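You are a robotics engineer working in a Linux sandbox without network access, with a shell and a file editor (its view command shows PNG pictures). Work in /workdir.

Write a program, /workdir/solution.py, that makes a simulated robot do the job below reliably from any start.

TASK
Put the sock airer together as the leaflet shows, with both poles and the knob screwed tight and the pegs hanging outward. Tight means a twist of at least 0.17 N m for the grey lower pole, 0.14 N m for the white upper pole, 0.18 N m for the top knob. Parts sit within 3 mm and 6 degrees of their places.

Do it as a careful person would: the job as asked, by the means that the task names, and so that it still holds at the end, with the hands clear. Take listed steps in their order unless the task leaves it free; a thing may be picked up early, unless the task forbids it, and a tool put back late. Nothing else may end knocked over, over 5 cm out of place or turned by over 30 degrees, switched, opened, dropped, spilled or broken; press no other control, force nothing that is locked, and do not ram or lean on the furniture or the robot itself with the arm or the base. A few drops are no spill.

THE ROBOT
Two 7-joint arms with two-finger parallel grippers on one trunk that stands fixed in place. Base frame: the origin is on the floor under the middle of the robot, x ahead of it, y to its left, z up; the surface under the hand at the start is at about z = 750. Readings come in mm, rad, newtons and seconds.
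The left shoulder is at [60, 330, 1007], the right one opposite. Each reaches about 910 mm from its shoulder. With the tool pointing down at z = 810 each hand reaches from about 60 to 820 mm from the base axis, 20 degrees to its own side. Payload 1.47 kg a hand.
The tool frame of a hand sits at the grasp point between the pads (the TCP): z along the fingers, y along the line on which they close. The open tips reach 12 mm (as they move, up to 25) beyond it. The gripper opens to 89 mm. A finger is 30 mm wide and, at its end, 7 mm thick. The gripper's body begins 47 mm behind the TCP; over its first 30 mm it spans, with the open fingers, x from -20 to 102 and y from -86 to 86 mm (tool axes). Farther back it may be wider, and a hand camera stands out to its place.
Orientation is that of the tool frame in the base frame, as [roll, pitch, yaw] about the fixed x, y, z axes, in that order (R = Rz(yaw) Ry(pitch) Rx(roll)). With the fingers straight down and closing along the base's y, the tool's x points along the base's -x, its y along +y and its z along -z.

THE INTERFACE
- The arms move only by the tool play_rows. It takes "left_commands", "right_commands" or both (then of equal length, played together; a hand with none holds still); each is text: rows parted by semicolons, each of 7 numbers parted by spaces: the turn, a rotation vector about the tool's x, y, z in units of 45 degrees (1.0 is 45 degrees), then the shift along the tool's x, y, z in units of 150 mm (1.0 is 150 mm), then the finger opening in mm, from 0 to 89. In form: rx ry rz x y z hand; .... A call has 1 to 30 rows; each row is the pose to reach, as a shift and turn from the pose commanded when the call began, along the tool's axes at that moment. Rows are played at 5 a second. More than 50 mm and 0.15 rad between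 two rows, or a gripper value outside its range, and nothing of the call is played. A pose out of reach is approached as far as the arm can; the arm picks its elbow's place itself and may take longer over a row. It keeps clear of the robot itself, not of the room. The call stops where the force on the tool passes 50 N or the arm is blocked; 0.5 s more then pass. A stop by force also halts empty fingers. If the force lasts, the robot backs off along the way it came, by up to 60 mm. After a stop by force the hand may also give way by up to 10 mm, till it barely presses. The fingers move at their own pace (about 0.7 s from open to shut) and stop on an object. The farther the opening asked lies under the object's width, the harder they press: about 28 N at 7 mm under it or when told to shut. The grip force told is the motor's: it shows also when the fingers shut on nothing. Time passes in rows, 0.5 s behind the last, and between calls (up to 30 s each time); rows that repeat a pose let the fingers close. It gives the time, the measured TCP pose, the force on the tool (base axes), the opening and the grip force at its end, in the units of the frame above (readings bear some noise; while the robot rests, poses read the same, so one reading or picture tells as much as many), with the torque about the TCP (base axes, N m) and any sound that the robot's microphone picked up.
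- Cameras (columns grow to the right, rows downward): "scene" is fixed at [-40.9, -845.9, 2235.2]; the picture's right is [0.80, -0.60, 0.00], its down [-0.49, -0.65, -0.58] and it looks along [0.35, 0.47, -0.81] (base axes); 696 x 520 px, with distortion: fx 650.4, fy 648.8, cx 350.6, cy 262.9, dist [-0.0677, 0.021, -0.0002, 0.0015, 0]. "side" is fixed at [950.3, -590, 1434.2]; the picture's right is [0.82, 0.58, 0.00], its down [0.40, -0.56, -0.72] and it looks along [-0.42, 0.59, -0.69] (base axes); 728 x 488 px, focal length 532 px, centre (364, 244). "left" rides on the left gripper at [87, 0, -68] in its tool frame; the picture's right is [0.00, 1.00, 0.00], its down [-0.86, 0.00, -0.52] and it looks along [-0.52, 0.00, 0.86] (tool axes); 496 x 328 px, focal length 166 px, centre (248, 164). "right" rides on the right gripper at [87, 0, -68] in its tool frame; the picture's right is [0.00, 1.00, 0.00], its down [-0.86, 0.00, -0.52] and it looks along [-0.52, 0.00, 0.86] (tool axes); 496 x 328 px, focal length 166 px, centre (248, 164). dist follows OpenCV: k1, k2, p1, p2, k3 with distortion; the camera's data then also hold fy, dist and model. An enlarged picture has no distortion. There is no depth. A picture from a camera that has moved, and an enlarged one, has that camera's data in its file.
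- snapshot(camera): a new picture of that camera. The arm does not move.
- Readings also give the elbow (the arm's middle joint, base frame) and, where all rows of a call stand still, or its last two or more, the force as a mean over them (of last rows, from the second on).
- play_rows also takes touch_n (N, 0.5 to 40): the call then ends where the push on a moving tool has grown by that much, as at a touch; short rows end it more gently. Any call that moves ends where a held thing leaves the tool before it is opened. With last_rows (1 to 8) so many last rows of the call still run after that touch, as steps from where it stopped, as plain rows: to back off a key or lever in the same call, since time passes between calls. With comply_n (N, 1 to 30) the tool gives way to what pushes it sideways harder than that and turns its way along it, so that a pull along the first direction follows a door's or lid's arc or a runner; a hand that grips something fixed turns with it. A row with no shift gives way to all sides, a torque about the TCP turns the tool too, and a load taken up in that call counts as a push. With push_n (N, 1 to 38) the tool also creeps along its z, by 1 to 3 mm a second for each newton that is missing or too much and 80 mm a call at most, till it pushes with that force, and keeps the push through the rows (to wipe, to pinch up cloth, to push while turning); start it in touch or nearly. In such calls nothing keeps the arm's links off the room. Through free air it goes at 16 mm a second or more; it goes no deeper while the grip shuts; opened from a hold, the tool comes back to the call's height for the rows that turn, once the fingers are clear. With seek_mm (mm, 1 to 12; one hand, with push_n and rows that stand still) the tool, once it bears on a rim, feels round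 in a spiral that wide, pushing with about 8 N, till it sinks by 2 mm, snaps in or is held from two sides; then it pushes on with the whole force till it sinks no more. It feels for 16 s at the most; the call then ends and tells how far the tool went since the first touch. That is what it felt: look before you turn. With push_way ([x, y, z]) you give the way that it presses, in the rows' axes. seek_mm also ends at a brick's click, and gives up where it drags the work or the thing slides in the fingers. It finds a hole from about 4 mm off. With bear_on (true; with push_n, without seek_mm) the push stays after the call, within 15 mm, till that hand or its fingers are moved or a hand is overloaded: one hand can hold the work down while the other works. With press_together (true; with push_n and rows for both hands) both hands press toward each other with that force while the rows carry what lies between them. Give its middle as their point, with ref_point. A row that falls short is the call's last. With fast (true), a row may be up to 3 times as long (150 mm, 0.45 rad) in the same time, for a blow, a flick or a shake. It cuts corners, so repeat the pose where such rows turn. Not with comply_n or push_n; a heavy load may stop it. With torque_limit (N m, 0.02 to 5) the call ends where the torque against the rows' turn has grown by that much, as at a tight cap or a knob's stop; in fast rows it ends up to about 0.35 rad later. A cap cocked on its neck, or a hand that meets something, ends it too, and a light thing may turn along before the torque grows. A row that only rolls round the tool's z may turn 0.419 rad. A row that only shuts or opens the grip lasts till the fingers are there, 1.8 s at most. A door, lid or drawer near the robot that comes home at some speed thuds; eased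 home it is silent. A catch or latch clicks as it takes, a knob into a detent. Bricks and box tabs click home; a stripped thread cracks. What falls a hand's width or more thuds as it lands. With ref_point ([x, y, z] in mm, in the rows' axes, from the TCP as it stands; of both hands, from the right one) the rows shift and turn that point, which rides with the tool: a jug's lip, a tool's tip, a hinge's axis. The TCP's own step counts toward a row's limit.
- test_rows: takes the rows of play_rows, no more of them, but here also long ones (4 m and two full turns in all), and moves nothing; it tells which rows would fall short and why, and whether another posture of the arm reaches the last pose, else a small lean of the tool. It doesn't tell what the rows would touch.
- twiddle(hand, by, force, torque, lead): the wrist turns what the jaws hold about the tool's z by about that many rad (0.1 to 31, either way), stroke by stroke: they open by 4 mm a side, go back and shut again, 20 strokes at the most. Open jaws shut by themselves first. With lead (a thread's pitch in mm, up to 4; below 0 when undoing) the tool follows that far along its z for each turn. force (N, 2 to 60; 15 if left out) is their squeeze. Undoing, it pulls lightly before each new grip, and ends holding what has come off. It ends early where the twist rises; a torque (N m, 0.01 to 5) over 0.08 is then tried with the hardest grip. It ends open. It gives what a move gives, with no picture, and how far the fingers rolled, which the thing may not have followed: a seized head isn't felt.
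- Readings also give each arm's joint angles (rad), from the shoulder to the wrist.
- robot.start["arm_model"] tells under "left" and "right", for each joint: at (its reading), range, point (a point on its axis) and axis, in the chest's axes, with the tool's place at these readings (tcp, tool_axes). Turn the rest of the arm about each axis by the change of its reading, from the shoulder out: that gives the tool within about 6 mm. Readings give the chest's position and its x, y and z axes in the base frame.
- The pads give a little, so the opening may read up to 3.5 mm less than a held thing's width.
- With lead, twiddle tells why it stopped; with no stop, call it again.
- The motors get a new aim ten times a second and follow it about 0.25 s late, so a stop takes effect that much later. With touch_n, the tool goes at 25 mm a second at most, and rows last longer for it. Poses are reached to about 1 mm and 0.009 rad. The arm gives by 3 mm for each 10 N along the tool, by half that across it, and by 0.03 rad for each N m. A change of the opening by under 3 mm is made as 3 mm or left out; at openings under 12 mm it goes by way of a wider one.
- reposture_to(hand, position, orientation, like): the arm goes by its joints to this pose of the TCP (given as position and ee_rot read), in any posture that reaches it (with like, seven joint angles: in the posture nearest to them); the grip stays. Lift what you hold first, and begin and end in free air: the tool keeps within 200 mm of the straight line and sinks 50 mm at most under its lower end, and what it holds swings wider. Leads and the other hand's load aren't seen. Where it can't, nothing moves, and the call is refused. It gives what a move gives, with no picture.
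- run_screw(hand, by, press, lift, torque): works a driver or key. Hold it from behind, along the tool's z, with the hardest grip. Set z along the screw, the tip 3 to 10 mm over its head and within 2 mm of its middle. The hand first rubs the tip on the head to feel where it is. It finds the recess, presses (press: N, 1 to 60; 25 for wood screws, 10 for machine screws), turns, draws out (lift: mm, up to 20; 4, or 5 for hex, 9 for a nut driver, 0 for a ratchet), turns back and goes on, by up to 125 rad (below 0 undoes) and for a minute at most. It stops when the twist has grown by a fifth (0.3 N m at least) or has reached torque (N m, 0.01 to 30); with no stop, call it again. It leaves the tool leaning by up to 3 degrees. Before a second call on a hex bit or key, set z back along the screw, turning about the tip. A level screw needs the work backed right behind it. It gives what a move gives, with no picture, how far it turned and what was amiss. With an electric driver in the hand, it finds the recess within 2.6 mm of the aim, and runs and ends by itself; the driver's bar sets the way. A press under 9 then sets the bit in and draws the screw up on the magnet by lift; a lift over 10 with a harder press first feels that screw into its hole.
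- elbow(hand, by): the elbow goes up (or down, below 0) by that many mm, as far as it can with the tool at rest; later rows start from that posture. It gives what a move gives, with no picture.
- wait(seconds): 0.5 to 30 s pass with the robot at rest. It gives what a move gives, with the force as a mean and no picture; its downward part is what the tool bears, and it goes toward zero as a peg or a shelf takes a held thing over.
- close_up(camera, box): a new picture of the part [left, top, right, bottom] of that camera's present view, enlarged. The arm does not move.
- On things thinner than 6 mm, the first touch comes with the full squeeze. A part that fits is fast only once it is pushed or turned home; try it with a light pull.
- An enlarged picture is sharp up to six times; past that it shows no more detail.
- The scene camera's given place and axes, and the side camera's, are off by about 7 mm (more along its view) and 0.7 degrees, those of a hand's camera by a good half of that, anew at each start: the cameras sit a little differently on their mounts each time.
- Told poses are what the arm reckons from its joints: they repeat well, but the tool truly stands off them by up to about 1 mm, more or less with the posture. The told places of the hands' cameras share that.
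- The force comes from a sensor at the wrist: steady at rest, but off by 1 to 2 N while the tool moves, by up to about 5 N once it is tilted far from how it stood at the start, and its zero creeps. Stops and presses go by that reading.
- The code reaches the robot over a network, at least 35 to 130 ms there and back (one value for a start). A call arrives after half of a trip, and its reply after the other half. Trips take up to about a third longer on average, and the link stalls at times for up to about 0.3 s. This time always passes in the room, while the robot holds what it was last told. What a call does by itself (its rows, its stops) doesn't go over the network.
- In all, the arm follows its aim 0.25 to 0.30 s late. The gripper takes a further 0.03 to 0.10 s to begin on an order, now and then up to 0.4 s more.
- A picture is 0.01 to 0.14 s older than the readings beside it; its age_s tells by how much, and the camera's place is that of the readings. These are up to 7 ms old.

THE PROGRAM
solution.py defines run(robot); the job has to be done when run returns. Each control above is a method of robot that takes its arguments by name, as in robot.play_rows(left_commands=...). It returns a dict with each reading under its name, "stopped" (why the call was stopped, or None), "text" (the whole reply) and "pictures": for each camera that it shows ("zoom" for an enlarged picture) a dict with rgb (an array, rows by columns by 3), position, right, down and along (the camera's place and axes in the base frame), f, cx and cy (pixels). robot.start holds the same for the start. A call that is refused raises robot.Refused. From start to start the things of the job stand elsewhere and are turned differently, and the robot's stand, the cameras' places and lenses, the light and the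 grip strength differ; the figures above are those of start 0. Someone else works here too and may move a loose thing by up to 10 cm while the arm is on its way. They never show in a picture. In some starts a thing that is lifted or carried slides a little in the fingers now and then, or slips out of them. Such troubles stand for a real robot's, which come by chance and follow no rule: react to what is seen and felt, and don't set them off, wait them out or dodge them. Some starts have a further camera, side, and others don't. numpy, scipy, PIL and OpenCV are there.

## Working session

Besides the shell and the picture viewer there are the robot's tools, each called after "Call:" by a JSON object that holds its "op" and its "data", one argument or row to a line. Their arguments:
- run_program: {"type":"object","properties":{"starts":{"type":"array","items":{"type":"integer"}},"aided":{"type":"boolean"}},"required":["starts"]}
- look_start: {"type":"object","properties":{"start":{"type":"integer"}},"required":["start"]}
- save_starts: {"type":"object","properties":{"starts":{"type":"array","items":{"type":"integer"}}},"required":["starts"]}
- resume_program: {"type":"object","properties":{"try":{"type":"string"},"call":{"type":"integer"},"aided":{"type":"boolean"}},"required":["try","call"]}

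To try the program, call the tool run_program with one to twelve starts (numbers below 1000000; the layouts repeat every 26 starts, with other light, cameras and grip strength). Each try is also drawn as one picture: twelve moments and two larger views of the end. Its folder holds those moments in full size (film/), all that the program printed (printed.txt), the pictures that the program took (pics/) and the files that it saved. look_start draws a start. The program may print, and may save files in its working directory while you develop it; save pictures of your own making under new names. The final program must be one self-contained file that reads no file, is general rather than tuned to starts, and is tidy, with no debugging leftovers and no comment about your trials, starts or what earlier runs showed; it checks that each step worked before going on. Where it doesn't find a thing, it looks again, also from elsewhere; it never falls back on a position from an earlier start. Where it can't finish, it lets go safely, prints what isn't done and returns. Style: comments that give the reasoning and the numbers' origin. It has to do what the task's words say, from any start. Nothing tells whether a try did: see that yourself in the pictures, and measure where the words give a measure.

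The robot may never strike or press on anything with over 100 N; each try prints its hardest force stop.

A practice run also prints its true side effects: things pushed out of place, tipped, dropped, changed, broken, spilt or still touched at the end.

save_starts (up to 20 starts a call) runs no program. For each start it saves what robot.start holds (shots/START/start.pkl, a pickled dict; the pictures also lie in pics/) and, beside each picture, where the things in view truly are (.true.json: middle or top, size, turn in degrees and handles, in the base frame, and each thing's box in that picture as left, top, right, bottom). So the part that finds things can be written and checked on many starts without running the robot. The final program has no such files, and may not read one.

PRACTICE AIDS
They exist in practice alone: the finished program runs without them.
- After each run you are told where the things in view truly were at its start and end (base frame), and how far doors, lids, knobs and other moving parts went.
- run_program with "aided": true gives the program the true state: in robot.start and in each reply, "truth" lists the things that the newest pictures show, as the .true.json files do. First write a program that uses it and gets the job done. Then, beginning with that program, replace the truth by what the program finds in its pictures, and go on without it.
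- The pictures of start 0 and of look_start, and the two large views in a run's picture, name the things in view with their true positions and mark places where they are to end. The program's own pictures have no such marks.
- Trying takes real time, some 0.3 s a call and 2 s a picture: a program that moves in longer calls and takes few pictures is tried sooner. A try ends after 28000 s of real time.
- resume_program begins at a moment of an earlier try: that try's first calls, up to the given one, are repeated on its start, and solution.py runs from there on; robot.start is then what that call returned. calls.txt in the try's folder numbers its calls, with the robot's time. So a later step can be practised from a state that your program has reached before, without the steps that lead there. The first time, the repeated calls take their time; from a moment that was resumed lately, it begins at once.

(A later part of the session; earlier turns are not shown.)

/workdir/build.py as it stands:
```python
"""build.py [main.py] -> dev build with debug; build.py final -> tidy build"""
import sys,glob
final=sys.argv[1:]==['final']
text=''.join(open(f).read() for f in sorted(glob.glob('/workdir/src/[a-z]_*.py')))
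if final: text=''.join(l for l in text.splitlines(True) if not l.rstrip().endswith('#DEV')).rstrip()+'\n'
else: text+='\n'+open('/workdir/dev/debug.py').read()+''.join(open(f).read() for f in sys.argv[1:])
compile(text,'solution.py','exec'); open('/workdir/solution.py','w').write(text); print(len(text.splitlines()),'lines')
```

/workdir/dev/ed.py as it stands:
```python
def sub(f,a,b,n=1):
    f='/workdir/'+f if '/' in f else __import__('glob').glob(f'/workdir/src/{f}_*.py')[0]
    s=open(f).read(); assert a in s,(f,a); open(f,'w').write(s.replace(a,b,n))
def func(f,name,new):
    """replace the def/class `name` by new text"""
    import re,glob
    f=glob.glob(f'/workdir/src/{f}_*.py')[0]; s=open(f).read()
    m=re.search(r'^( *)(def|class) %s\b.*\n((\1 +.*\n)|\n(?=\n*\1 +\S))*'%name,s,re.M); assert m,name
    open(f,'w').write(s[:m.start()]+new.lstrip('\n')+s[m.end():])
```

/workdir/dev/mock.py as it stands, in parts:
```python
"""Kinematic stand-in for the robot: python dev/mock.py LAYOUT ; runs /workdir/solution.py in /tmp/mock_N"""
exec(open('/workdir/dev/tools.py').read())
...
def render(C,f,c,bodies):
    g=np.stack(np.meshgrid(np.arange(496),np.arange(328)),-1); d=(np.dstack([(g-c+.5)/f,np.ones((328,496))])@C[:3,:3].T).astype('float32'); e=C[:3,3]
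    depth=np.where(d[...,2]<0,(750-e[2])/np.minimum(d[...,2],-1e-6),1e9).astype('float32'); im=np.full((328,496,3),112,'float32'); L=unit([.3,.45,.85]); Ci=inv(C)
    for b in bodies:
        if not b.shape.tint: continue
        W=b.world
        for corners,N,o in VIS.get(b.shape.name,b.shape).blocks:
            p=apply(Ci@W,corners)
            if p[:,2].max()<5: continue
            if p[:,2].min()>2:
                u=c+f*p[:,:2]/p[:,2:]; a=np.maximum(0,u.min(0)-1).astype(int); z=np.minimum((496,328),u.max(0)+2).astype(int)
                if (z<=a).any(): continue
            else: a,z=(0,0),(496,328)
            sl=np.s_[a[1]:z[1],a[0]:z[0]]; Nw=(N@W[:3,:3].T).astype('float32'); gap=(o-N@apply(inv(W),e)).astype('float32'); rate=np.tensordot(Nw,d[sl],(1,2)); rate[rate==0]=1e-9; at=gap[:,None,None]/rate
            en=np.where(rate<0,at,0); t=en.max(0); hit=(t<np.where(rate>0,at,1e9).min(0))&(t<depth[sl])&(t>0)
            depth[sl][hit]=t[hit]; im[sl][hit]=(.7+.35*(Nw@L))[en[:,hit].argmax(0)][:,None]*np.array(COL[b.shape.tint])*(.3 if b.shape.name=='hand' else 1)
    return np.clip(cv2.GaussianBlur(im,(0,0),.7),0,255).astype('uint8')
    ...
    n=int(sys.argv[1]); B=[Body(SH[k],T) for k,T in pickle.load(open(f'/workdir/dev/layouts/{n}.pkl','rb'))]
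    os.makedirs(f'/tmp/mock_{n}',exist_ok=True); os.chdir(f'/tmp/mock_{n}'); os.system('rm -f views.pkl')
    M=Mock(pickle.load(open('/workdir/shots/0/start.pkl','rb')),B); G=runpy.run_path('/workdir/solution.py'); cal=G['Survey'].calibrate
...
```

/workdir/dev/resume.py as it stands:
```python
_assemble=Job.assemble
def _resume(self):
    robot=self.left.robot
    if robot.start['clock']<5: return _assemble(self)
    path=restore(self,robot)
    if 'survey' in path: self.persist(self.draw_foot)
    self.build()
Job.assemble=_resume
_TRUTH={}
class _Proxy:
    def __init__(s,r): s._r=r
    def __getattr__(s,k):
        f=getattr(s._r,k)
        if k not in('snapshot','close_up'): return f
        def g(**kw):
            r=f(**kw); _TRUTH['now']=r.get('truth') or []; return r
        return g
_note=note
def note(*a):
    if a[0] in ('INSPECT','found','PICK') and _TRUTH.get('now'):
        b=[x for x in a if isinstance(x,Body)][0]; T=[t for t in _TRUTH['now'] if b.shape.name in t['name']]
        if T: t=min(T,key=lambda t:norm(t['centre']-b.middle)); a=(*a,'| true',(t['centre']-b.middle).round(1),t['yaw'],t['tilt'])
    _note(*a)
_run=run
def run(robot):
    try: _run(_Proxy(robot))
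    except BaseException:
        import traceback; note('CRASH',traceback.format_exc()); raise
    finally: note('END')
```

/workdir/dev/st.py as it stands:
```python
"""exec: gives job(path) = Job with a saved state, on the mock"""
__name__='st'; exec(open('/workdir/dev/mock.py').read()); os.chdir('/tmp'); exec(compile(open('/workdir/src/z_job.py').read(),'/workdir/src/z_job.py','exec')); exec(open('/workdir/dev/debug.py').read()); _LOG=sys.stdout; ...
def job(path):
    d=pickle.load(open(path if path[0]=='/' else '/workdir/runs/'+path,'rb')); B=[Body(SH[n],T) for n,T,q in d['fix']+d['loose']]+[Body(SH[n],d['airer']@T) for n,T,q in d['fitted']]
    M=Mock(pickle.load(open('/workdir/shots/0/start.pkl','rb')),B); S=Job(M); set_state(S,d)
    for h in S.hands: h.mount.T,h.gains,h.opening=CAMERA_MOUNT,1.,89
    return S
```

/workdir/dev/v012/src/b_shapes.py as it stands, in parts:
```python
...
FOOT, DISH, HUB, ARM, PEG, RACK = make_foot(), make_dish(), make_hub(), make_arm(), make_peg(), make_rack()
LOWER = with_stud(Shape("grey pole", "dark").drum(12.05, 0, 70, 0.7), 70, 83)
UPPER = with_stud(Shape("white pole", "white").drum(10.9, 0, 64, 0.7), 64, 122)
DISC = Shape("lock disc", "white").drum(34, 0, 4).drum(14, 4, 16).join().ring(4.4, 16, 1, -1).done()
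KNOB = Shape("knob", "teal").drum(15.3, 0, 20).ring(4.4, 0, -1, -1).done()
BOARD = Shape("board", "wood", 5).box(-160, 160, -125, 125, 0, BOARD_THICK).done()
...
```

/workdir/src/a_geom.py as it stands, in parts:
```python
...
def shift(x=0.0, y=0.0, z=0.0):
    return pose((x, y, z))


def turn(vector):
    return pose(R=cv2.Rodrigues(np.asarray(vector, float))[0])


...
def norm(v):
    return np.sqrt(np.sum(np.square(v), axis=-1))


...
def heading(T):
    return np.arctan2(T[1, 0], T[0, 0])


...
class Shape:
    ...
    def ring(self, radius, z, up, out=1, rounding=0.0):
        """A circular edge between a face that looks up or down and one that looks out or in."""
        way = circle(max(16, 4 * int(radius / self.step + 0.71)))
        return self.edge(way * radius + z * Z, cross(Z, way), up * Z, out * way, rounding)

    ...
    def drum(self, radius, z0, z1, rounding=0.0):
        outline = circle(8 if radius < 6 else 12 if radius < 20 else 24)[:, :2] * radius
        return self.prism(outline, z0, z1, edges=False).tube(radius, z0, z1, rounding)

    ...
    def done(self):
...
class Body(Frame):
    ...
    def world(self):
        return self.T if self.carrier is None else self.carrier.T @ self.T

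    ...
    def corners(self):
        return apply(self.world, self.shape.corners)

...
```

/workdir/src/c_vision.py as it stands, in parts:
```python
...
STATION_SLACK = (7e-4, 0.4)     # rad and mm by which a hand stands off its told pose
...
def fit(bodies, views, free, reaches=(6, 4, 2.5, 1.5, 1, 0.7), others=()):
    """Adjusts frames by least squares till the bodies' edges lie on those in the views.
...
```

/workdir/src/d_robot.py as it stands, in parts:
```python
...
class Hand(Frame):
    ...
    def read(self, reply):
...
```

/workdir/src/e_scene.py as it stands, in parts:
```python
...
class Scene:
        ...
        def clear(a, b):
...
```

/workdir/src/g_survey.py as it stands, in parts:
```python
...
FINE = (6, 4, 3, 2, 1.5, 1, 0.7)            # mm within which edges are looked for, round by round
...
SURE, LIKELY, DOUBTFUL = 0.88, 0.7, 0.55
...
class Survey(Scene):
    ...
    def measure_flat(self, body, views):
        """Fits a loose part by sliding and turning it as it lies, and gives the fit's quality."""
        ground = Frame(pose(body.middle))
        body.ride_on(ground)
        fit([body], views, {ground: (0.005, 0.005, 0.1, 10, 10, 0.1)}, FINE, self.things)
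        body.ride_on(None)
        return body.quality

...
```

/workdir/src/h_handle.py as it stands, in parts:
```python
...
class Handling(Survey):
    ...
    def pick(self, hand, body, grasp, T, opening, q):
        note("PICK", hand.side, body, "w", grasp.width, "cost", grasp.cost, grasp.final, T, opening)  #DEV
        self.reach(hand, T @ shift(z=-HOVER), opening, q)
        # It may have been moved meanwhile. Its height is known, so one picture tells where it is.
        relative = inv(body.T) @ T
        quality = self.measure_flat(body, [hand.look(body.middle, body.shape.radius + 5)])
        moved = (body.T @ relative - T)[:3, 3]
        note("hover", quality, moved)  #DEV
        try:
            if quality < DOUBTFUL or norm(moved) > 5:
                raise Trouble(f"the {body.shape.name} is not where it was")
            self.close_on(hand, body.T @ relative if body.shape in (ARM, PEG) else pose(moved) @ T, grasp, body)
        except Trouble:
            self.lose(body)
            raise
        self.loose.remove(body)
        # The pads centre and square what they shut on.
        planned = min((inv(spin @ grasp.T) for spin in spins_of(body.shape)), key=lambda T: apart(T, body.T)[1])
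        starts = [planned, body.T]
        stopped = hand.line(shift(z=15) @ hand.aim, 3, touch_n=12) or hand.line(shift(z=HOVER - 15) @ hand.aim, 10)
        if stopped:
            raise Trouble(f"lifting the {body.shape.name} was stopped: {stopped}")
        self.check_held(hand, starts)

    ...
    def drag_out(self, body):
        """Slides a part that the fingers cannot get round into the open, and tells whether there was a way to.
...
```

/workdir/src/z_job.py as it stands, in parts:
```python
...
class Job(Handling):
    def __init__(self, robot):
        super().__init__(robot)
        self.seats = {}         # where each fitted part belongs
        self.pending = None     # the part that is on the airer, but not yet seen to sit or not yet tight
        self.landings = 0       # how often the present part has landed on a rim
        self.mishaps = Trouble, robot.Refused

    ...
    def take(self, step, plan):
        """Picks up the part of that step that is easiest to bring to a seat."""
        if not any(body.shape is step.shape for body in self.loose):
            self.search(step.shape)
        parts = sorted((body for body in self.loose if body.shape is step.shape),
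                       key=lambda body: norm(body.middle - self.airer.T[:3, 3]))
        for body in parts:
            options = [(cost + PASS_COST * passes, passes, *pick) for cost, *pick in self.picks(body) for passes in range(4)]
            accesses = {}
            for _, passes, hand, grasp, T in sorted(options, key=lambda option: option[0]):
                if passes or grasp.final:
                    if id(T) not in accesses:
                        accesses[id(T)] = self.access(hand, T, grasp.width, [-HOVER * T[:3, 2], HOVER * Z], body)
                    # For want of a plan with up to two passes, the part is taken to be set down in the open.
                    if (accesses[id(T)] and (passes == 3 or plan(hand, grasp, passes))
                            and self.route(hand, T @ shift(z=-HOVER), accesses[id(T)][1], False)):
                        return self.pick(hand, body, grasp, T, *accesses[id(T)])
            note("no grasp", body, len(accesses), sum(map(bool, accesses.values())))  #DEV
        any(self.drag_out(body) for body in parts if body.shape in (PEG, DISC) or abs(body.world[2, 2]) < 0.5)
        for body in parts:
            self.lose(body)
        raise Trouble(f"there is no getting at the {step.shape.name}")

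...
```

```bash
cd /workdir && python - <<'E'
exec(open('dev/ed.py').read())
sub('b','KNOB = Shape("knob", "teal").drum(15.3, 0, 20).ring(4.4, 0, -1, -1).done()','KNOB = Shape("knob", "teal").drum(15.7, 0, 20, 0.7).ring(4.4, 0, -1, -1).done()      # twelve-sided, taken as round')
sub('g','fit([body], views, {ground: (0.005, 0.005, 0.1, 10, 10, 0.1)}, FINE, self.things)','''rise = 0.1 if views[1:] else STATION_SLACK[1]       # a lone station cannot drift, so the part does instead
        fit([body], views, {ground: (0.005, 0.005, 0.1, 10, 10, rise)}, FINE, self.things)''')
sub('h','''            if quality < DOUBTFUL or norm(moved) > 5:
''','''            if quality < DOUBTFUL or norm(moved) > 5:
                self.misses.append(T)
''')
sub('z','''        any(self.drag_out(body) for body in parts if body.shape in (PEG, DISC) or abs(body.world[2, 2]) < 0.5)
''','''        if not any(self.drag_out(body) for body in parts if body.shape in (PEG, DISC) or abs(body.world[2, 2]) < 0.5):
            self.misses.clear()
''')
sub('z','''        self.landings = 0       #''','''        self.last_hold = None   # the hand and the grasp with which that was put on
        self.landings = 0       #''')
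sub('dev/mock.py',"    os.makedirs(f'/tmp/mock_{n}'","""    for b in B:
        if b.shape in (DISH,HUB,DISC,KNOB,LOWER,UPPER) and b.T[2,2]>.99: b.T=shift(*b.T[:2,3],758 if b.T[2,3]>754 else 750)@turn(heading(b.T)*Z)
    os.makedirs(f'/tmp/mock_{n}'""")
sub('dev/mock.py',"im[sl][hit]=(.7+.35*(Nw@L))[en[:,hit].argmax(0)][:,None]*","im[sl][hit]=(.7 if b.shape is HUB and corners[:,2].max()<19 else 1)*(.7+.35*(Nw@L))[en[:,hit].argmax(0)][:,None]*")
E
python build.py dev/resume.py && (python dev/mock.py 0 > /tmp/m0.txt 2>&1 & python dev/mock.py 4 > /tmp/m4.txt 2>&1; wait); tail -n 12 /tmp/m0.txt /tmp/m4.txt; grep -h TROUBLE /tmp/mock_[04]/log.txt | head -30
```

```text
2195 lines
==> /tmp/m0.txt <==
The airer is put together.
mock 0 done: clock 1240 calls 843 cpu 97

==> /tmp/m4.txt <==
The airer is put together.
mock 4 done: clock 1351 calls 905 cpu 156
[774 1130 91 p198] TROUBLE there is no getting at the peg
[759 1128 142 p190] TROUBLE there is no getting at the peg
[831 1230 149 p208] TROUBLE there is no getting at the peg
```

```bash
cd /workdir && (python dev/mock.py 1 > /tmp/m1.txt 2>&1 & python dev/mock.py 10 > /tmp/m10.txt 2>&1; wait; python dev/mock.py 11 > /tmp/m11.txt 2>&1 & timeout 200 python dev/pegs.py 3 30 > /tmp/p.txt 2>&1; wait); tail -n 12 /tmp/m1.txt /tmp/m10.txt /tmp/m11.txt; grep -h 'TROUBLE\|DRAG' /tmp/mock_{1,10,11,4}/log.txt | cut -c1-220 | head -30; cat /tmp/p.txt
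```

```text
==> /tmp/m1.txt <==
The airer is put together.
mock 1 done: clock 1251 calls 839 cpu 150

==> /tmp/m10.txt <==
The airer is put together.
mock 10 done: clock 1184 calls 811 cpu 98

==> /tmp/m11.txt <==
The airer is put together.
mock 11 done: clock 1290 calls 879 cpu 144
[751 1112 142 p190] DRAG right <peg [ 510.5 -348.2  765.1] tilt85.6 yaw-85.3 q0.90> [-17.48  30.32   0.  ] T([ 516.88 -364.76  798.33] [127.3 127.3   0. ]) 0
[759 1128 142 p190] TROUBLE there is no getting at the peg
[823 1210 149 p208] DRAG right <peg [ 631.9 -375.6  769.3] tilt79.0 yaw113.4 q0.88> [-17.48  30.32   0.  ] T([ 613.46 -361.56  803.51] [117.6 117.6  16.7]) 0
[831 1230 149 p208] TROUBLE there is no getting at the peg
0 [145. -73.] tilt85 axis123 pick r w9 c0.9 f1 tilt18 open34 passes1 2s
1 [-15. -72.] tilt65 axis26 pick r w9 c0.7 f1 tilt20 open24 passes0 2s
2 [ -74. -230.] tilt90 axis-81 pick r w13 c0.8 f1 tilt45 open37 passes0 1s
3 [ 201. -174.] tilt65 axis84 pick r w9 c0.5 f1 tilt11 open24 passes0 0s
4 [157. -52.] tilt85 axis-3 pick r w28 c0.4 f0 tilt4 open52 passes2 1s
5 [-137.  -41.] tilt89 axis157 pick r w13 c1.0 f0 tilt0 open37 passes1 1s
6 [  64. -177.] tilt85 axis134 pick r w9 c0.5 f0 tilt4 open34 passes1 0s
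7 [215. -62.] tilt89 axis66 pick r w13 c0.4 f0 tilt22 open37 passes1 0s
8 [ -41. -207.] tilt89 axis20 pick r w13 c0.4 f0 tilt0 open37 passes1 1s
9 [ 169. -196.] tilt65 axis-103 pick r w16 c2.1 f0 tilt1 open41 passes1 1s
10 [-108.  -83.] tilt89 axis26 pick r w13 c0.4 f0 tilt0 open27 passes1 1s
11 [-178.  -46.] tilt65 axis102 pick r w9 c0.7 f1 tilt23 open34 passes0 0s
12 [  39. -176.] tilt65 axis28 pick r w9 c0.5 f1 tilt1 open34 passes0 0s
13 [  7. -85.] tilt65 axis17 pick r w16 c2.1 f0 tilt1 open41 passes1 1s
14 [ -31. -225.] tilt86 axis-140 pick r w28 c0.8 f1 tilt41 open52 passes0 1s
15 [ 191. -124.] tilt86 axis-118 pick r w9 c0.5 f0 tilt3 open34 passes1 0s
16 [196. -78.] tilt85 axis128 pick r w9 c0.9 f1 tilt18 open34 passes1 2s
17 [ 153. -161.] tilt90 axis-34 pick r w13 c0.4 f0 tilt0 open37 passes1 0s
18 [-87. -76.] tilt90 axis-167 pick r w13 c0.4 f0 tilt0 open27 passes1 0s
19 [ 66. -73.] tilt85 axis36 pick r w9 c0.9 f1 tilt18 open34 passes1 4s
20 [ -57. -177.] tilt89 axis161 pick r w13 c0.4 f0 tilt0 open37 passes1 0s
21 [-103.  -85.] tilt85 axis21 pick r w9 c0.8 f0 tilt12 open34 passes1 2s
22 [ 179. -216.] tilt90 axis-145 pick r w13 c0.4 f0 tilt0 open37 passes1 1s
23 [-98. -49.] tilt89 axis165 pick r w9 c0.6 f0 tilt0 open18 passes1 1s
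24 [ 35. -78.] tilt85 axis3 drag [-17.  31.] pick r w9 c0.5 f0 tilt4 open24 passes1 1s
25 [ 88. -64.] tilt85 axis-3 pick r w28 c0.6 f0 tilt4 open42 passes2 1s
26 [   6. -223.] tilt86 axis-135 pick r w28 c0.8 f1 tilt41 open52 passes0 1s
27 [ 75. -56.] tilt86 axis-55 pick r w9 c0.6 f0 tilt3 open24 passes1 1s
28 [-36. -52.] tilt89 axis160 pick r w9 c0.5 f0 tilt0 open24 passes1 1s
29 [ 184. -176.] tilt65 axis-126 pick r w9 c0.7 f1 tilt20 open24 passes0 0s
```

Call:
{"op": "run_program", "data": {
  "starts": [104,105,106,107,108,109,110,111,112,113,114,115],
  "aided": true
}}

```text
start 104: the program ran to its end; ended at 1734 s after 1017 calls; force stops 0; side effects: none; picture: runs/014_start104/film.png
truly, at the start (base frame, mm): airer foot middle [586.0, 25.0, 767.0], turned -131.0 degrees; drip dish middle [663.0, 355.0, 767.0], turned 90.0 degrees; slotted hub middle [525.0, 329.0, 772.0], turned 76.0 degrees; lock disc middle [408.0, 238.0, 765.0], turned 127.0 degrees; airer arm middle [450.0, -171.0, 781.0], turned -90.0 degrees; hanging peg middle [452.0, -368.0, 758.0], turned 163.0 degrees; airer arm middle [500.0, -171.0, 781.0], turned -90.0 degrees; hanging peg middle [480.0, -351.0, 764.0], turned 28.0 degrees; airer arm middle [550.0, -171.0, 781.0], turned -90.0 degrees; hanging peg middle [530.0, -270.0, 764.0], turned 93.0 degrees; airer arm middle [600.0, -171.0, 781.0], turned -90.0 degrees; hanging peg middle [598.0, -265.0, 764.0], turned 132.0 degrees; airer arm middle [650.0, -171.0, 781.0], turned -90.0 degrees; hanging peg middle [765.0, -290.0, 758.0], turned -93.0 degrees; airer arm middle [700.0, -171.0, 781.0], turned -90.0 degrees; hanging peg middle [749.0, -177.0, 763.0], turned -35.0 degrees
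truly, at the end (base frame, mm): airer foot middle [466.0, 7.0, 767.0], turned -127.0 degrees; drip dish middle [466.0, 7.0, 775.0], turned -10.0 degrees; slotted hub middle [466.0, 7.0, 919.0], turned 41.0 degrees; lock disc middle [466.0, 7.0, 943.0], turned 86.0 degrees; airer arm middle [452.0, 79.0, 929.0], turned 101.0 degrees; hanging peg middle [346.0, 49.0, 923.0], turned 161.0 degrees; airer arm middle [535.0, -17.0, 928.0], turned -19.0 degrees; hanging peg middle [370.0, -76.0, 923.0], turned -139.0 degrees; airer arm middle [411.0, -40.0, 928.0], turned -139.0 degrees; hanging peg middle [489.0, -117.0, 923.0], turned -79.0 degrees; airer arm middle [521.0, 55.0, 928.0], turned 41.0 degrees; airer arm middle [479.0, -64.0, 928.0], turned -79.0 degrees; hanging peg middle [585.0, -35.0, 923.0], turned -19.0 degrees; airer arm middle [397.0, 31.0, 928.0], turned 161.0 degrees; hanging peg middle [442.0, 132.0, 923.0], turned 101.0 degrees; grey lower pole middle [466.0, 7.0, 811.0], turned 136.0 degrees
The airer is put together.

start 105: the program ran to its end; ended at 1604 s after 904 calls; force stops 0; side effects: none; picture: runs/014_start105/film.png
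truly, at the start (base frame, mm): airer foot middle [677.0, 2.0, 767.0], turned -16.0 degrees; drip dish middle [693.0, 289.0, 767.0], turned 161.0 degrees; slotted hub middle [470.0, 336.0, 772.0], turned -7.0 degrees; lock disc middle [479.0, 185.0, 766.0], turned 14.0 degrees; airer arm middle [455.0, -177.0, 781.0], turned -95.0 degrees; hanging peg middle [481.0, -379.0, 761.0], turned 146.0 degrees; airer arm middle [505.0, -181.0, 781.0], turned -95.0 degrees; hanging peg middle [552.0, -399.0, 756.0], turned 106.0 degrees; airer arm middle [555.0, -185.0, 781.0], turned -95.0 degrees; hanging peg middle [407.0, -250.0, 762.0], turned -98.0 degrees; airer arm middle [605.0, -189.0, 781.0], turned -95.0 degrees; hanging peg middle [608.0, -385.0, 761.0], turned 59.0 degrees; airer arm middle [655.0, -194.0, 781.0], turned -95.0 degrees; hanging peg middle [740.0, -262.0, 762.0], turned -46.0 degrees; airer arm middle [701.0, -197.0, 781.0], turned -102.0 degrees; hanging peg middle [774.0, -181.0, 758.0], turned 179.0 degrees
truly, at the end (base frame, mm): airer foot middle [471.0, -19.0, 767.0], turned -26.0 degrees; drip dish middle [471.0, -20.0, 775.0], turned 81.0 degrees; slotted hub middle [472.0, -19.0, 919.0], turned -46.0 degrees; lock disc middle [471.0, -19.0, 943.0], turned -16.0 degrees; airer arm middle [542.0, -1.0, 929.0], turned 14.0 degrees; hanging peg middle [349.0, -51.0, 923.0], turned -165.0 degrees; airer arm middle [401.0, -37.0, 928.0], turned -165.0 degrees; hanging peg middle [594.0, 12.0, 923.0], turned 14.0 degrees; airer arm middle [491.0, 52.0, 928.0], turned 74.0 degrees; hanging peg middle [437.0, -140.0, 923.0], turned -106.0 degrees; airer arm middle [523.0, -71.0, 928.0], turned -46.0 degrees; hanging peg middle [383.0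, 72.0, 923.0], turned 134.0 degrees; airer arm middle [421.0, 33.0, 928.0], turned 134.0 degrees; hanging peg middle [506.0, 103.0, 923.0], turned 74.0 degrees; airer arm middle [452.0, -89.0, 928.0], turned -106.0 degrees; hanging peg middle [560.0, -109.0, 923.0], turned -46.0 degrees
The airer is put together.

start 106: the program ran to its end; ended at 1652 s after 938 calls; force stops 0; side effects: none; picture: runs/014_start106/film.png
truly, at the start (base frame, mm): airer foot middle [676.0, -104.0, 767.0], turned 168.0 degrees; drip dish middle [751.0, 222.0, 767.0], turned 172.0 degrees; slotted hub middle [545.0, 260.0, 772.0], turned 5.0 degrees; lock disc middle [472.0, 137.0, 766.0], turned 42.0 degrees; airer arm middle [491.0, -324.0, 781.0], turned -89.0 degrees; hanging peg middle [524.0, -448.0, 792.0], turned -100.0 degrees; airer arm middle [541.0, -323.0, 781.0], turned -89.0 degrees; hanging peg middle [589.0, -507.0, 763.0], turned -64.0 degrees; airer arm middle [591.0, -322.0, 781.0], turned -89.0 degrees; hanging peg middle [484.0, -542.0, 756.0], turned 72.0 degrees; airer arm middle [641.0, -321.0, 781.0], turned -89.0 degrees; hanging peg middle [461.0, -418.0, 764.0], turned 95.0 degrees; airer arm middle [691.0, -319.0, 781.0], turned -89.0 degrees; hanging peg middle [839.0, -362.0, 758.0], turned -59.0 degrees; airer arm middle [741.0, -318.0, 781.0], turned -89.0 degrees; hanging peg middle [829.0, -284.0, 758.0], turned 136.0 degrees
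truly, at the end (base frame, mm): airer foot middle [507.0, -72.0, 767.0], turned 169.0 degrees; drip dish middle [507.0, -72.0, 775.0], turned 93.0 degrees; slotted hub middle [507.0, -72.0, 919.0], turned -25.0 degrees; lock disc middle [507.0, -72.0, 943.0], turned 20.0 degrees; airer arm middle [502.0, 1.0, 928.0], turned 95.0 degrees; hanging peg middle [518.0, -198.0, 923.0], turned -85.0 degrees; airer arm middle [573.0, -104.0, 928.0], turned -25.0 degrees; hanging peg middle [498.0, 54.0, 923.0], turned 94.0 degrees; airer arm middle [448.0, -114.0, 928.0], turned -145.0 degrees; hanging peg middle [621.0, -127.0, 923.0], turned -25.0 degrees; airer arm middle [567.0, -30.0, 929.0], turned 35.0 degrees; hanging peg middle [404.0, -144.0, 923.0], turned -145.0 degrees; airer arm middle [513.0, -145.0, 928.0], turned -85.0 degrees; hanging peg middle [612.0, 0.0, 923.0], turned 34.0 degrees; airer arm middle [442.0, -41.0, 928.0], turned 154.0 degrees; hanging peg middle [393.0, -17.0, 923.0], turned 154.0 degrees
The airer is put together.

start 107: the program ran to its end; ended at 1653 s after 956 calls; force stops 0; side effects: none; picture: runs/014_start107/film.png
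truly, at the start (base frame, mm): airer foot middle [647.0, -78.0, 767.0], turned 115.0 degrees; drip dish middle [663.0, 255.0, 767.0], turned 90.0 degrees; slotted hub middle [498.0, 336.0, 771.0], turned -163.0 degrees; lock disc middle [458.0, 226.0, 766.0], turned 178.0 degrees; airer arm middle [442.0, -272.0, 781.0], turned -90.0 degrees; hanging peg middle [435.0, -434.0, 764.0], turned 41.0 degrees; airer arm middle [492.0, -272.0, 781.0], turned -90.0 degrees; hanging peg middle [512.0, -454.0, 763.0], turned -61.0 degrees; airer arm middle [542.0, -273.0, 781.0], turned -90.0 degrees; hanging peg middle [417.0, -378.0, 761.0], turned 3.0 degrees; airer arm middle [592.0, -273.0, 781.0], turned -90.0 degrees; hanging peg middle [665.0, -490.0, 756.0], turned 59.0 degrees; airer arm middle [642.0, -273.0, 781.0], turned -90.0 degrees; hanging peg middle [768.0, -394.0, 758.0], turned -142.0 degrees; airer arm middle [692.0, -273.0, 781.0], turned -90.0 degrees; hanging peg middle [732.0, -254.0, 762.0], turned 176.0 degrees
truly, at the end (base frame, mm): airer foot middle [458.0, -76.0, 767.0], turned 126.0 degrees; drip dish middle [457.0, -76.0, 775.0], turned -10.0 degrees; slotted hub middle [458.0, -76.0, 919.0], turned 159.0 degrees; lock disc middle [458.0, -76.0, 943.0], turned 158.0 degrees; airer arm middle [526.0, -102.0, 928.0], turned -21.0 degrees; hanging peg middle [340.0, -29.0, 923.0], turned 159.0 degrees; airer arm middle [447.0, -4.0, 928.0], turned 99.0 degrees; hanging peg middle [556.0, 4.0, 923.0], turned 39.0 degrees; airer arm middle [401.0, -121.0, 928.0], turned -141.0 degrees; hanging peg middle [477.0, -201.0, 923.0], turned -81.0 degrees; airer arm middle [515.0, -30.0, 928.0], turned 39.0 degrees; hanging peg middle [576.0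, -121.0, 923.0], turned -21.0 degrees; airer arm middle [469.0, -148.0, 928.0], turned -81.0 degrees; hanging peg middle [438.0, 49.0, 923.0], turned 99.0 degrees; airer arm middle [390.0, -49.0, 929.0], turned 159.0 degrees; hanging peg middle [360.0, -155.0, 923.0], turned -141.0 degrees
The airer is put together.

start 108: the program ran to its end; ended at 1623 s after 938 calls; force stops 1, the hardest at 50 N; side effects: none; picture: runs/014_start108/film.png
truly, at the start (base frame, mm): airer foot middle [615.0, -81.0, 767.0], turned 30.0 degrees; drip dish middle [654.0, 276.0, 767.0], turned 89.0 degrees; slotted hub middle [470.0, 298.0, 772.0], turned 28.0 degrees; lock disc middle [537.0, 192.0, 766.0], turned 87.0 degrees; airer arm middle [450.0, -271.0, 781.0], turned -90.0 degrees; hanging peg middle [618.0, -373.0, 764.0], turned 114.0 degrees; airer arm middle [500.0, -271.0, 781.0], turned -90.0 degrees; hanging peg middle [451.0, -483.0, 758.0], turned 3.0 degrees; airer arm middle [550.0, -271.0, 781.0], turned -90.0 degrees; hanging peg middle [700.0, -454.0, 764.0], turned -160.0 degrees; airer arm middle [600.0, -271.0, 781.0], turned -90.0 degrees; hanging peg middle [523.0, -355.0, 764.0], turned -85.0 degrees; airer arm middle [650.0, -271.0, 781.0], turned -90.0 degrees; hanging peg middle [776.0, -321.0, 756.0], turned 34.0 degrees; airer arm middle [700.0, -271.0, 781.0], turned -90.0 degrees; hanging peg middle [728.0, -403.0, 763.0], turned 23.0 degrees
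truly, at the end (base frame, mm): airer foot middle [465.0, -68.0, 767.0], turned 35.0 degrees; drip dish middle [466.0, -68.0, 775.0], turned -12.0 degrees; slotted hub middle [466.0, -68.0, 919.0], turned 1.0 degrees; lock disc middle [465.0, -68.0, 943.0], turned 71.0 degrees; airer arm middle [539.0, -66.0, 929.0], turned 1.0 degrees; hanging peg middle [527.0, 43.0, 923.0], turned 61.0 degrees; airer arm middle [428.0, -6.0, 929.0], turned 121.0 degrees; hanging peg middle [532.0, -176.0, 923.0], turned -59.0 degrees; airer arm middle [504.0, -130.0, 928.0], turned -59.0 degrees; hanging peg middle [592.0, -65.0, 923.0], turned 1.0 degrees; airer arm middle [431.0, -132.0, 928.0], turned -119.0 degrees; hanging peg middle [400.0, 40.0, 923.0], turned 121.0 degrees; airer arm middle [501.0, -4.0, 929.0], turned 61.0 degrees; hanging peg middle [405.0, -179.0, 923.0], turned -119.0 degrees; airer arm middle [393.0, -69.0, 929.0], turned -179.0 degrees; hanging peg middle [339.0, -70.0, 923.0], turned -179.0 degrees
The airer is put together.

start 109: the program ran to its end; ended at 1829 s after 1043 calls; force stops 0; side effects: none; picture: runs/014_start109/film.png
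truly, at the start (base frame, mm): airer foot middle [655.0, -63.0, 767.0], turned 163.0 degrees; drip dish middle [748.0, 272.0, 766.0], turned -107.0 degrees; slotted hub middle [460.0, 285.0, 772.0], turned -28.0 degrees; lock disc middle [433.0, 103.0, 766.0], turned -144.0 degrees; airer arm middle [444.0, -257.0, 781.0], turned -87.0 degrees; hanging peg middle [559.0, -434.0, 764.0], turned -158.0 degrees; airer arm middle [494.0, -255.0, 781.0], turned -87.0 degrees; hanging peg middle [410.0, -367.0, 762.0], turned 176.0 degrees; airer arm middle [544.0, -253.0, 781.0], turned -87.0 degrees; hanging peg middle [550.0, -334.0, 764.0], turned -50.0 degrees; airer arm middle [594.0, -250.0, 781.0], turned -87.0 degrees; hanging peg middle [603.0, -403.0, 764.0], turned -112.0 degrees; airer arm middle [644.0, -248.0, 781.0], turned -87.0 degrees; hanging peg middle [790.0, -307.0, 758.0], turned -151.0 degrees; airer arm middle [694.0, -245.0, 781.0], turned -87.0 degrees; hanging peg middle [722.0, -335.0, 764.0], turned -125.0 degrees
truly, at the end (base frame, mm): airer foot middle [461.0, -102.0, 767.0], turned 154.0 degrees; drip dish middle [460.0, -102.0, 775.0], turned -162.0 degrees; slotted hub middle [461.0, -102.0, 919.0], turned -64.0 degrees; lock disc middle [461.0, -103.0, 943.0], turned -151.0 degrees; airer arm middle [534.0, -107.0, 929.0], turned -4.0 degrees; hanging peg middle [335.0, -93.0, 923.0], turned 176.0 degrees; airer arm middle [429.0, -36.0, 928.0], turned 116.0 degrees; hanging peg middle [417.0, -349.0, 762.0], turned -177.0 degrees; airer arm middle [493.0, -167.0, 928.0], turned -64.0 degrees; hanging peg middle [532.0, 3.0, 923.0], turned 56.0 degrees; airer arm middle [420.0, -162.0, 929.0], turned -124.0 degrees; hanging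 peg middle [390.0, -207.0, 923.0], turned -124.0 degrees; airer arm middle [502.0, -42.0, 928.0], turned 56.0 degrees; hanging peg middle [405.0, 12.0, 923.0], turned 116.0 degrees; airer arm middle [388.0, -97.0, 928.0], turned 176.0 degrees; hanging peg middle [516.0, -216.0, 923.0], turned -64.0 degrees
Not done: there is no getting at the peg. Still to fit: 1 x peg. The threads have not had their last check.

start 110: the program ran to its end; ended at 1701 s after 991 calls; force stops 0; side effects: none; picture: runs/014_start110/film.png
truly, at the start (base frame, mm): airer foot middle [709.0, -50.0, 767.0], turned 13.0 degrees; drip dish middle [713.0, 255.0, 767.0], turned 90.0 degrees; slotted hub middle [538.0, 264.0, 772.0], turned 82.0 degrees; lock disc middle [515.0, 160.0, 766.0], turned 90.0 degrees; airer arm middle [498.0, -264.0, 781.0], turned -95.0 degrees; hanging peg middle [434.0, -379.0, 758.0], turned 45.0 degrees; airer arm middle [550.0, -271.0, 781.0], turned -90.0 degrees; hanging peg middle [497.0, -354.0, 764.0], turned 18.0 degrees; airer arm middle [600.0, -271.0, 781.0], turned -90.0 degrees; hanging peg middle [593.0, -449.0, 763.0], turned -57.0 degrees; airer arm middle [650.0, -271.0, 781.0], turned -90.0 degrees; hanging peg middle [674.0, -471.0, 758.0], turned -10.0 degrees; airer arm middle [700.0, -267.0, 781.0], turned -90.0 degrees; hanging peg middle [801.0, -364.0, 760.0], turned -11.0 degrees; airer arm middle [750.0, -271.0, 781.0], turned -90.0 degrees; hanging peg middle [723.0, -357.0, 764.0], turned 162.0 degrees
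truly, at the end (base frame, mm): airer foot middle [516.0, -50.0, 767.0], turned 21.0 degrees; drip dish middle [516.0, -50.0, 775.0], turned -10.0 degrees; slotted hub middle [516.0, -50.0, 919.0], turned 42.0 degrees; lock disc middle [516.0, -50.0, 943.0], turned 70.0 degrees; airer arm middle [585.0, -72.0, 929.0], turned -18.0 degrees; hanging peg middle [396.0, -11.0, 923.0], turned 162.0 degrees; airer arm middle [500.0, 21.0, 929.0], turned 102.0 degrees; hanging peg middle [544.0, -173.0, 923.0], turned -78.0 degrees; airer arm middle [462.0, -99.0, 928.0], turned -138.0 degrees; hanging peg middle [609.0, 35.0, 923.0], turned 42.0 degrees; airer arm middle [570.0, -1.0, 929.0], turned 42.0 degrees; hanging peg middle [489.0, 74.0, 923.0], turned 102.0 degrees; airer arm middle [532.0, -121.0, 928.0], turned -78.0 degrees; hanging peg middle [801.0, -364.0, 760.0], turned -11.0 degrees; airer arm middle [447.0, -28.0, 928.0], turned 162.0 degrees; hanging peg middle [423.0, -135.0, 923.0], turned -138.0 degrees
Not done: there is no getting at the peg. Still to fit: 1 x peg. The threads have not had their last check.

start 111: the program ran to its end; ended at 1690 s after 1013 calls; force stops 0; side effects: none; picture: runs/014_start111/film.png
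truly, at the start (base frame, mm): airer foot middle [724.0, 111.0, 767.0], turned 106.0 degrees; drip dish middle [758.0, 411.0, 767.0], turned -130.0 degrees; slotted hub middle [577.0, 484.0, 772.0], turned 95.0 degrees; lock disc middle [527.0, 250.0, 766.0], turned 67.0 degrees; airer arm middle [500.0, -121.0, 781.0], turned -90.0 degrees; hanging peg middle [482.0, -203.0, 764.0], turned -174.0 degrees; airer arm middle [550.0, -121.0, 781.0], turned -90.0 degrees; hanging peg middle [471.0, -330.0, 758.0], turned -8.0 degrees; airer arm middle [600.0, -121.0, 781.0], turned -90.0 degrees; hanging peg middle [537.0, -337.0, 758.0], turned 106.0 degrees; airer arm middle [650.0, -121.0, 781.0], turned -90.0 degrees; hanging peg middle [746.0, -296.0, 765.0], turned 157.0 degrees; airer arm middle [700.0, -121.0, 781.0], turned -90.0 degrees; hanging peg middle [789.0, -251.0, 764.0], turned -57.0 degrees; airer arm middle [750.0, -121.0, 781.0], turned -90.0 degrees; hanging peg middle [847.0, -243.0, 758.0], turned 150.0 degrees
truly, at the end (base frame, mm): airer foot middle [518.0, 49.0, 767.0], turned 105.0 degrees; drip dish middle [518.0, 48.0, 775.0], turned 169.0 degrees; slotted hub middle [518.0, 48.0, 919.0], turned 43.0 degrees; lock disc middle [518.0, 48.0, 943.0], turned 28.0 degrees; airer arm middle [587.0, 27.0, 928.0], turned -17.0 degrees; hanging peg middle [546.0, -75.0, 923.0], turned -77.0 degrees; airer arm middle [501.0, 119.0, 928.0], turned 103.0 degrees; hanging peg middle [425.0, -38.0, 923.0], turned -137.0 degrees; airer arm middle [464.0, -1.0, 928.0], turned -137.0 degrees; hanging peg middle [397.0, 85.0, 923.0], turned 163.0 degrees; airer arm middle [571.0, 98.0, 929.0], turned 43.0 degrees; hanging peg middle [639.0, 11.0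, 923.0], turned -17.0 degrees; airer arm middle [534.0, -23.0, 928.0], turned -77.0 degrees; hanging peg middle [611.0, 134.0, 923.0], turned 43.0 degrees; airer arm middle [448.0, 69.0, 928.0], turned 163.0 degrees; hanging peg middle [489.0, 171.0, 923.0], turned 103.0 degrees
The airer is put together.

start 112: the program ran to its end; ended at 1863 s after 926 calls; force stops 0; side effects: none; picture: runs/014_start112/film.png
truly, at the start (base frame, mm): airer foot middle [652.0, 82.0, 767.0], turned -57.0 degrees; drip dish middle [646.0, 393.0, 767.0], turned 90.0 degrees; slotted hub middle [446.0, 461.0, 772.0], turned 110.0 degrees; lock disc middle [419.0, 263.0, 766.0], turned 65.0 degrees; airer arm middle [453.0, -127.0, 781.0], turned -92.0 degrees; hanging peg middle [438.0, -343.0, 758.0], turned 101.0 degrees; airer arm middle [503.0, -128.0, 781.0], turned -92.0 degrees; hanging peg middle [564.0, -238.0, 791.0], turned 31.0 degrees; airer arm middle [553.0, -130.0, 781.0], turned -92.0 degrees; hanging peg middle [408.0, -252.0, 763.0], turned -95.0 degrees; airer arm middle [603.0, -131.0, 781.0], turned -92.0 degrees; hanging peg middle [660.0, -343.0, 758.0], turned 135.0 degrees; airer arm middle [653.0, -132.0, 781.0], turned -92.0 degrees; hanging peg middle [754.0, -152.0, 762.0], turned -35.0 degrees; airer arm middle [703.0, -134.0, 781.0], turned -92.0 degrees; hanging peg middle [784.0, -232.0, 758.0], turned -5.0 degrees
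truly, at the end (base frame, mm): airer foot middle [445.0, 30.0, 767.0], turned -46.0 degrees; drip dish middle [445.0, 30.0, 775.0], turned -13.0 degrees; slotted hub middle [445.0, 30.0, 919.0], turned 57.0 degrees; lock disc middle [419.0, 263.0, 766.0], turned 65.0 degrees; airer arm middle [453.0, -127.0, 781.0], turned -92.0 degrees; hanging peg middle [438.0, -343.0, 758.0], turned 101.0 degrees; airer arm middle [503.0, -128.0, 781.0], turned -92.0 degrees; hanging peg middle [564.0, -238.0, 791.0], turned 31.0 degrees; airer arm middle [553.0, -130.0, 781.0], turned -92.0 degrees; hanging peg middle [408.0, -252.0, 763.0], turned -95.0 degrees; airer arm middle [603.0, -131.0, 781.0], turned -92.0 degrees; hanging peg middle [660.0, -343.0, 758.0], turned 135.0 degrees; airer arm middle [653.0, -132.0, 781.0], turned -92.0 degrees; hanging peg middle [754.0, -152.0, 762.0], turned -35.0 degrees; airer arm middle [703.0, -134.0, 781.0], turned -92.0 degrees; hanging peg middle [784.0, -232.0, 758.0], turned -5.0 degrees
Not done: the fingers shut to 0.0 mm at the arm. Still to fit: 6 x arm, 1 x lock disc, 1 x knob, 6 x peg. The threads have not had their last check.

start 113: the program ran to its end; ended at 2484 s after 1479 calls; force stops 0; side effects: none; picture: runs/014_start113/film.png
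truly, at the start (base frame, mm): airer foot middle [652.0, -147.0, 767.0], turned -95.0 degrees; drip dish middle [654.0, 180.0, 767.0], turned 87.0 degrees; slotted hub middle [425.0, 215.0, 772.0], turned -26.0 degrees; lock disc middle [408.0, 45.0, 766.0], turned 0.0 degrees; airer arm middle [450.0, -321.0, 781.0], turned -90.0 degrees; hanging peg middle [695.0, -490.0, 764.0], turned -90.0 degrees; airer arm middle [500.0, -321.0, 781.0], turned -90.0 degrees; hanging peg middle [607.0, -486.0, 764.0], turned 180.0 degrees; airer arm middle [550.0, -321.0, 781.0], turned -90.0 degrees; hanging peg middle [453.0, -495.0, 764.0], turned 73.0 degrees; airer arm middle [600.0, -321.0, 781.0], turned -90.0 degrees; hanging peg middle [644.0, -502.0, 764.0], turned -157.0 degrees; airer arm middle [650.0, -321.0, 781.0], turned -90.0 degrees; hanging peg middle [750.0, -376.0, 760.0], turned -13.0 degrees; airer arm middle [700.0, -321.0, 781.0], turned -90.0 degrees; hanging peg middle [772.0, -409.0, 756.0], turned -37.0 degrees
truly, at the end (base frame, mm): airer foot middle [458.0, -159.0, 767.0], turned -104.0 degrees; drip dish middle [458.0, -160.0, 775.0], turned -15.0 degrees; slotted hub middle [459.0, -160.0, 919.0], turned -58.0 degrees; lock disc middle [458.0, -160.0, 943.0], turned -21.0 degrees; airer arm middle [497.0, -221.0, 928.0], turned -58.0 degrees; hanging peg middle [526.0, -266.0, 923.0], turned -58.0 degrees; airer arm middle [531.0, -157.0, 929.0], turned 2.0 degrees; hanging peg middle [332.0, -165.0, 923.0], turned -178.0 degrees; airer arm middle [420.0, -98.0, 928.0], turned 122.0 degrees; hanging peg middle [400.0, -272.0, 923.0], turned -118.0 degrees; airer arm middle [425.0, -224.0, 928.0], turned -117.0 degrees; hanging peg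 middle [518.0, -48.0, 923.0], turned 62.0 degrees; airer arm middle [492.0, -95.0, 928.0], turned 62.0 degrees; hanging peg middle [391.0, -53.0, 923.0], turned 122.0 degrees; airer arm middle [386.0, -163.0, 928.0], turned -178.0 degrees; hanging peg middle [585.0, -155.0, 923.0], turned 2.0 degrees
The airer is put together.

start 114: the program ran to its end; ended at 1586 s after 893 calls; force stops 0; side effects: none; picture: runs/014_start114/film.png
truly, at the start (base frame, mm): airer foot middle [556.0, 1.0, 767.0], turned 98.0 degrees; drip dish middle [593.0, 320.0, 767.0], turned 92.0 degrees; slotted hub middle [470.0, 321.0, 772.0], turned 92.0 degrees; lock disc middle [385.0, 150.0, 766.0], turned 165.0 degrees; airer arm middle [402.0, -228.0, 781.0], turned -90.0 degrees; hanging peg middle [604.0, -406.0, 763.0], turned -63.0 degrees; airer arm middle [452.0, -228.0, 781.0], turned -90.0 degrees; hanging peg middle [417.0, -407.0, 762.0], turned 18.0 degrees; airer arm middle [502.0, -228.0, 781.0], turned -90.0 degrees; hanging peg middle [508.0, -395.0, 764.0], turned 74.0 degrees; airer arm middle [552.0, -228.0, 781.0], turned -90.0 degrees; hanging peg middle [408.0, -319.0, 764.0], turned 136.0 degrees; airer arm middle [602.0, -228.0, 781.0], turned -90.0 degrees; hanging peg middle [705.0, -303.0, 762.0], turned -36.0 degrees; airer arm middle [652.0, -228.0, 781.0], turned -90.0 degrees; hanging peg middle [753.0, -302.0, 758.0], turned 129.0 degrees
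truly, at the end (base frame, mm): airer foot middle [421.0, -59.0, 767.0], turned 98.0 degrees; drip dish middle [422.0, -60.0, 775.0], turned -10.0 degrees; slotted hub middle [422.0, -59.0, 919.0], turned 62.0 degrees; lock disc middle [421.0, -60.0, 943.0], turned 143.0 degrees; airer arm middle [494.0, -57.0, 928.0], turned 2.0 degrees; hanging peg middle [295.0, -63.0, 923.0], turned -178.0 degrees; airer arm middle [382.0, 2.0, 929.0], turned 123.0 degrees; hanging peg middle [488.0, -167.0, 923.0], turned -58.0 degrees; airer arm middle [460.0, -121.0, 929.0], turned -58.0 degrees; hanging peg middle [353.0, 47.0, 923.0], turned 123.0 degrees; airer arm middle [387.0, -123.0, 929.0], turned -118.0 degrees; hanging peg middle [362.0, -171.0, 923.0], turned -118.0 degrees; airer arm middle [456.0, 5.0, 929.0], turned 62.0 degrees; hanging peg middle [481.0, 52.0, 923.0], turned 62.0 degrees; airer arm middle [349.0, -61.0, 929.0], turned -178.0 degrees; hanging peg middle [548.0, -56.0, 923.0], turned 2.0 degrees
The airer is put together.

start 115: the program ran to its end; ended at 1739 s after 1006 calls; force stops 0; side effects: none; picture: runs/014_start115/film.png
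truly, at the start (base frame, mm): airer foot middle [638.0, -13.0, 767.0], turned -40.0 degrees; drip dish middle [700.0, 343.0, 767.0], turned -177.0 degrees; slotted hub middle [439.0, 257.0, 772.0], turned 5.0 degrees; lock disc middle [470.0, 149.0, 766.0], turned -170.0 degrees; airer arm middle [450.0, -221.0, 781.0], turned -90.0 degrees; hanging peg middle [432.0, -413.0, 763.0], turned -126.0 degrees; airer arm middle [500.0, -221.0, 781.0], turned -90.0 degrees; hanging peg middle [549.0, -434.0, 758.0], turned 126.0 degrees; airer arm middle [550.0, -221.0, 781.0], turned -90.0 degrees; hanging peg middle [429.0, -364.0, 764.0], turned -79.0 degrees; airer arm middle [600.0, -221.0, 781.0], turned -90.0 degrees; hanging peg middle [581.0, -377.0, 764.0], turned 50.0 degrees; airer arm middle [650.0, -221.0, 781.0], turned -90.0 degrees; hanging peg middle [750.0, -315.0, 758.0], turned -155.0 degrees; airer arm middle [700.0, -221.0, 781.0], turned -90.0 degrees; hanging peg middle [778.0, -276.0, 758.0], turned -54.0 degrees
truly, at the end (base frame, mm): airer foot middle [469.0, -37.0, 767.0], turned -38.0 degrees; drip dish middle [469.0, -37.0, 775.0], turned -87.0 degrees; slotted hub middle [469.0, -38.0, 919.0], turned -25.0 degrees; lock disc middle [469.0, -38.0, 943.0], turned -172.0 degrees; airer arm middle [535.0, -68.0, 928.0], turned -25.0 degrees; hanging peg middle [354.0, 15.0, 923.0], turned 155.0 degrees; airer arm middle [463.0, 35.0, 928.0], turned 95.0 degrees; hanging peg middle [584.0, -91.0, 923.0], turned -25.0 degrees; airer arm middle [410.0, -80.0, 929.0], turned -145.0 degrees; hanging peg middle [480.0, -164.0, 923.0], turned -85.0 degrees; airer arm middle [529.0, 4.0, 928.0], turned 35.0 degrees; hanging peg middle [458.0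, 88.0, 923.0], turned 95.0 degrees; airer arm middle [475.0, -110.0, 928.0], turned -85.0 degrees; hanging peg middle [572.0, 35.0, 923.0], turned 35.0 degrees; airer arm middle [403.0, -7.0, 928.0], turned 155.0 degrees; hanging peg middle [365.0, -110.0, 923.0], turned -145.0 degrees
The airer is put together.
```

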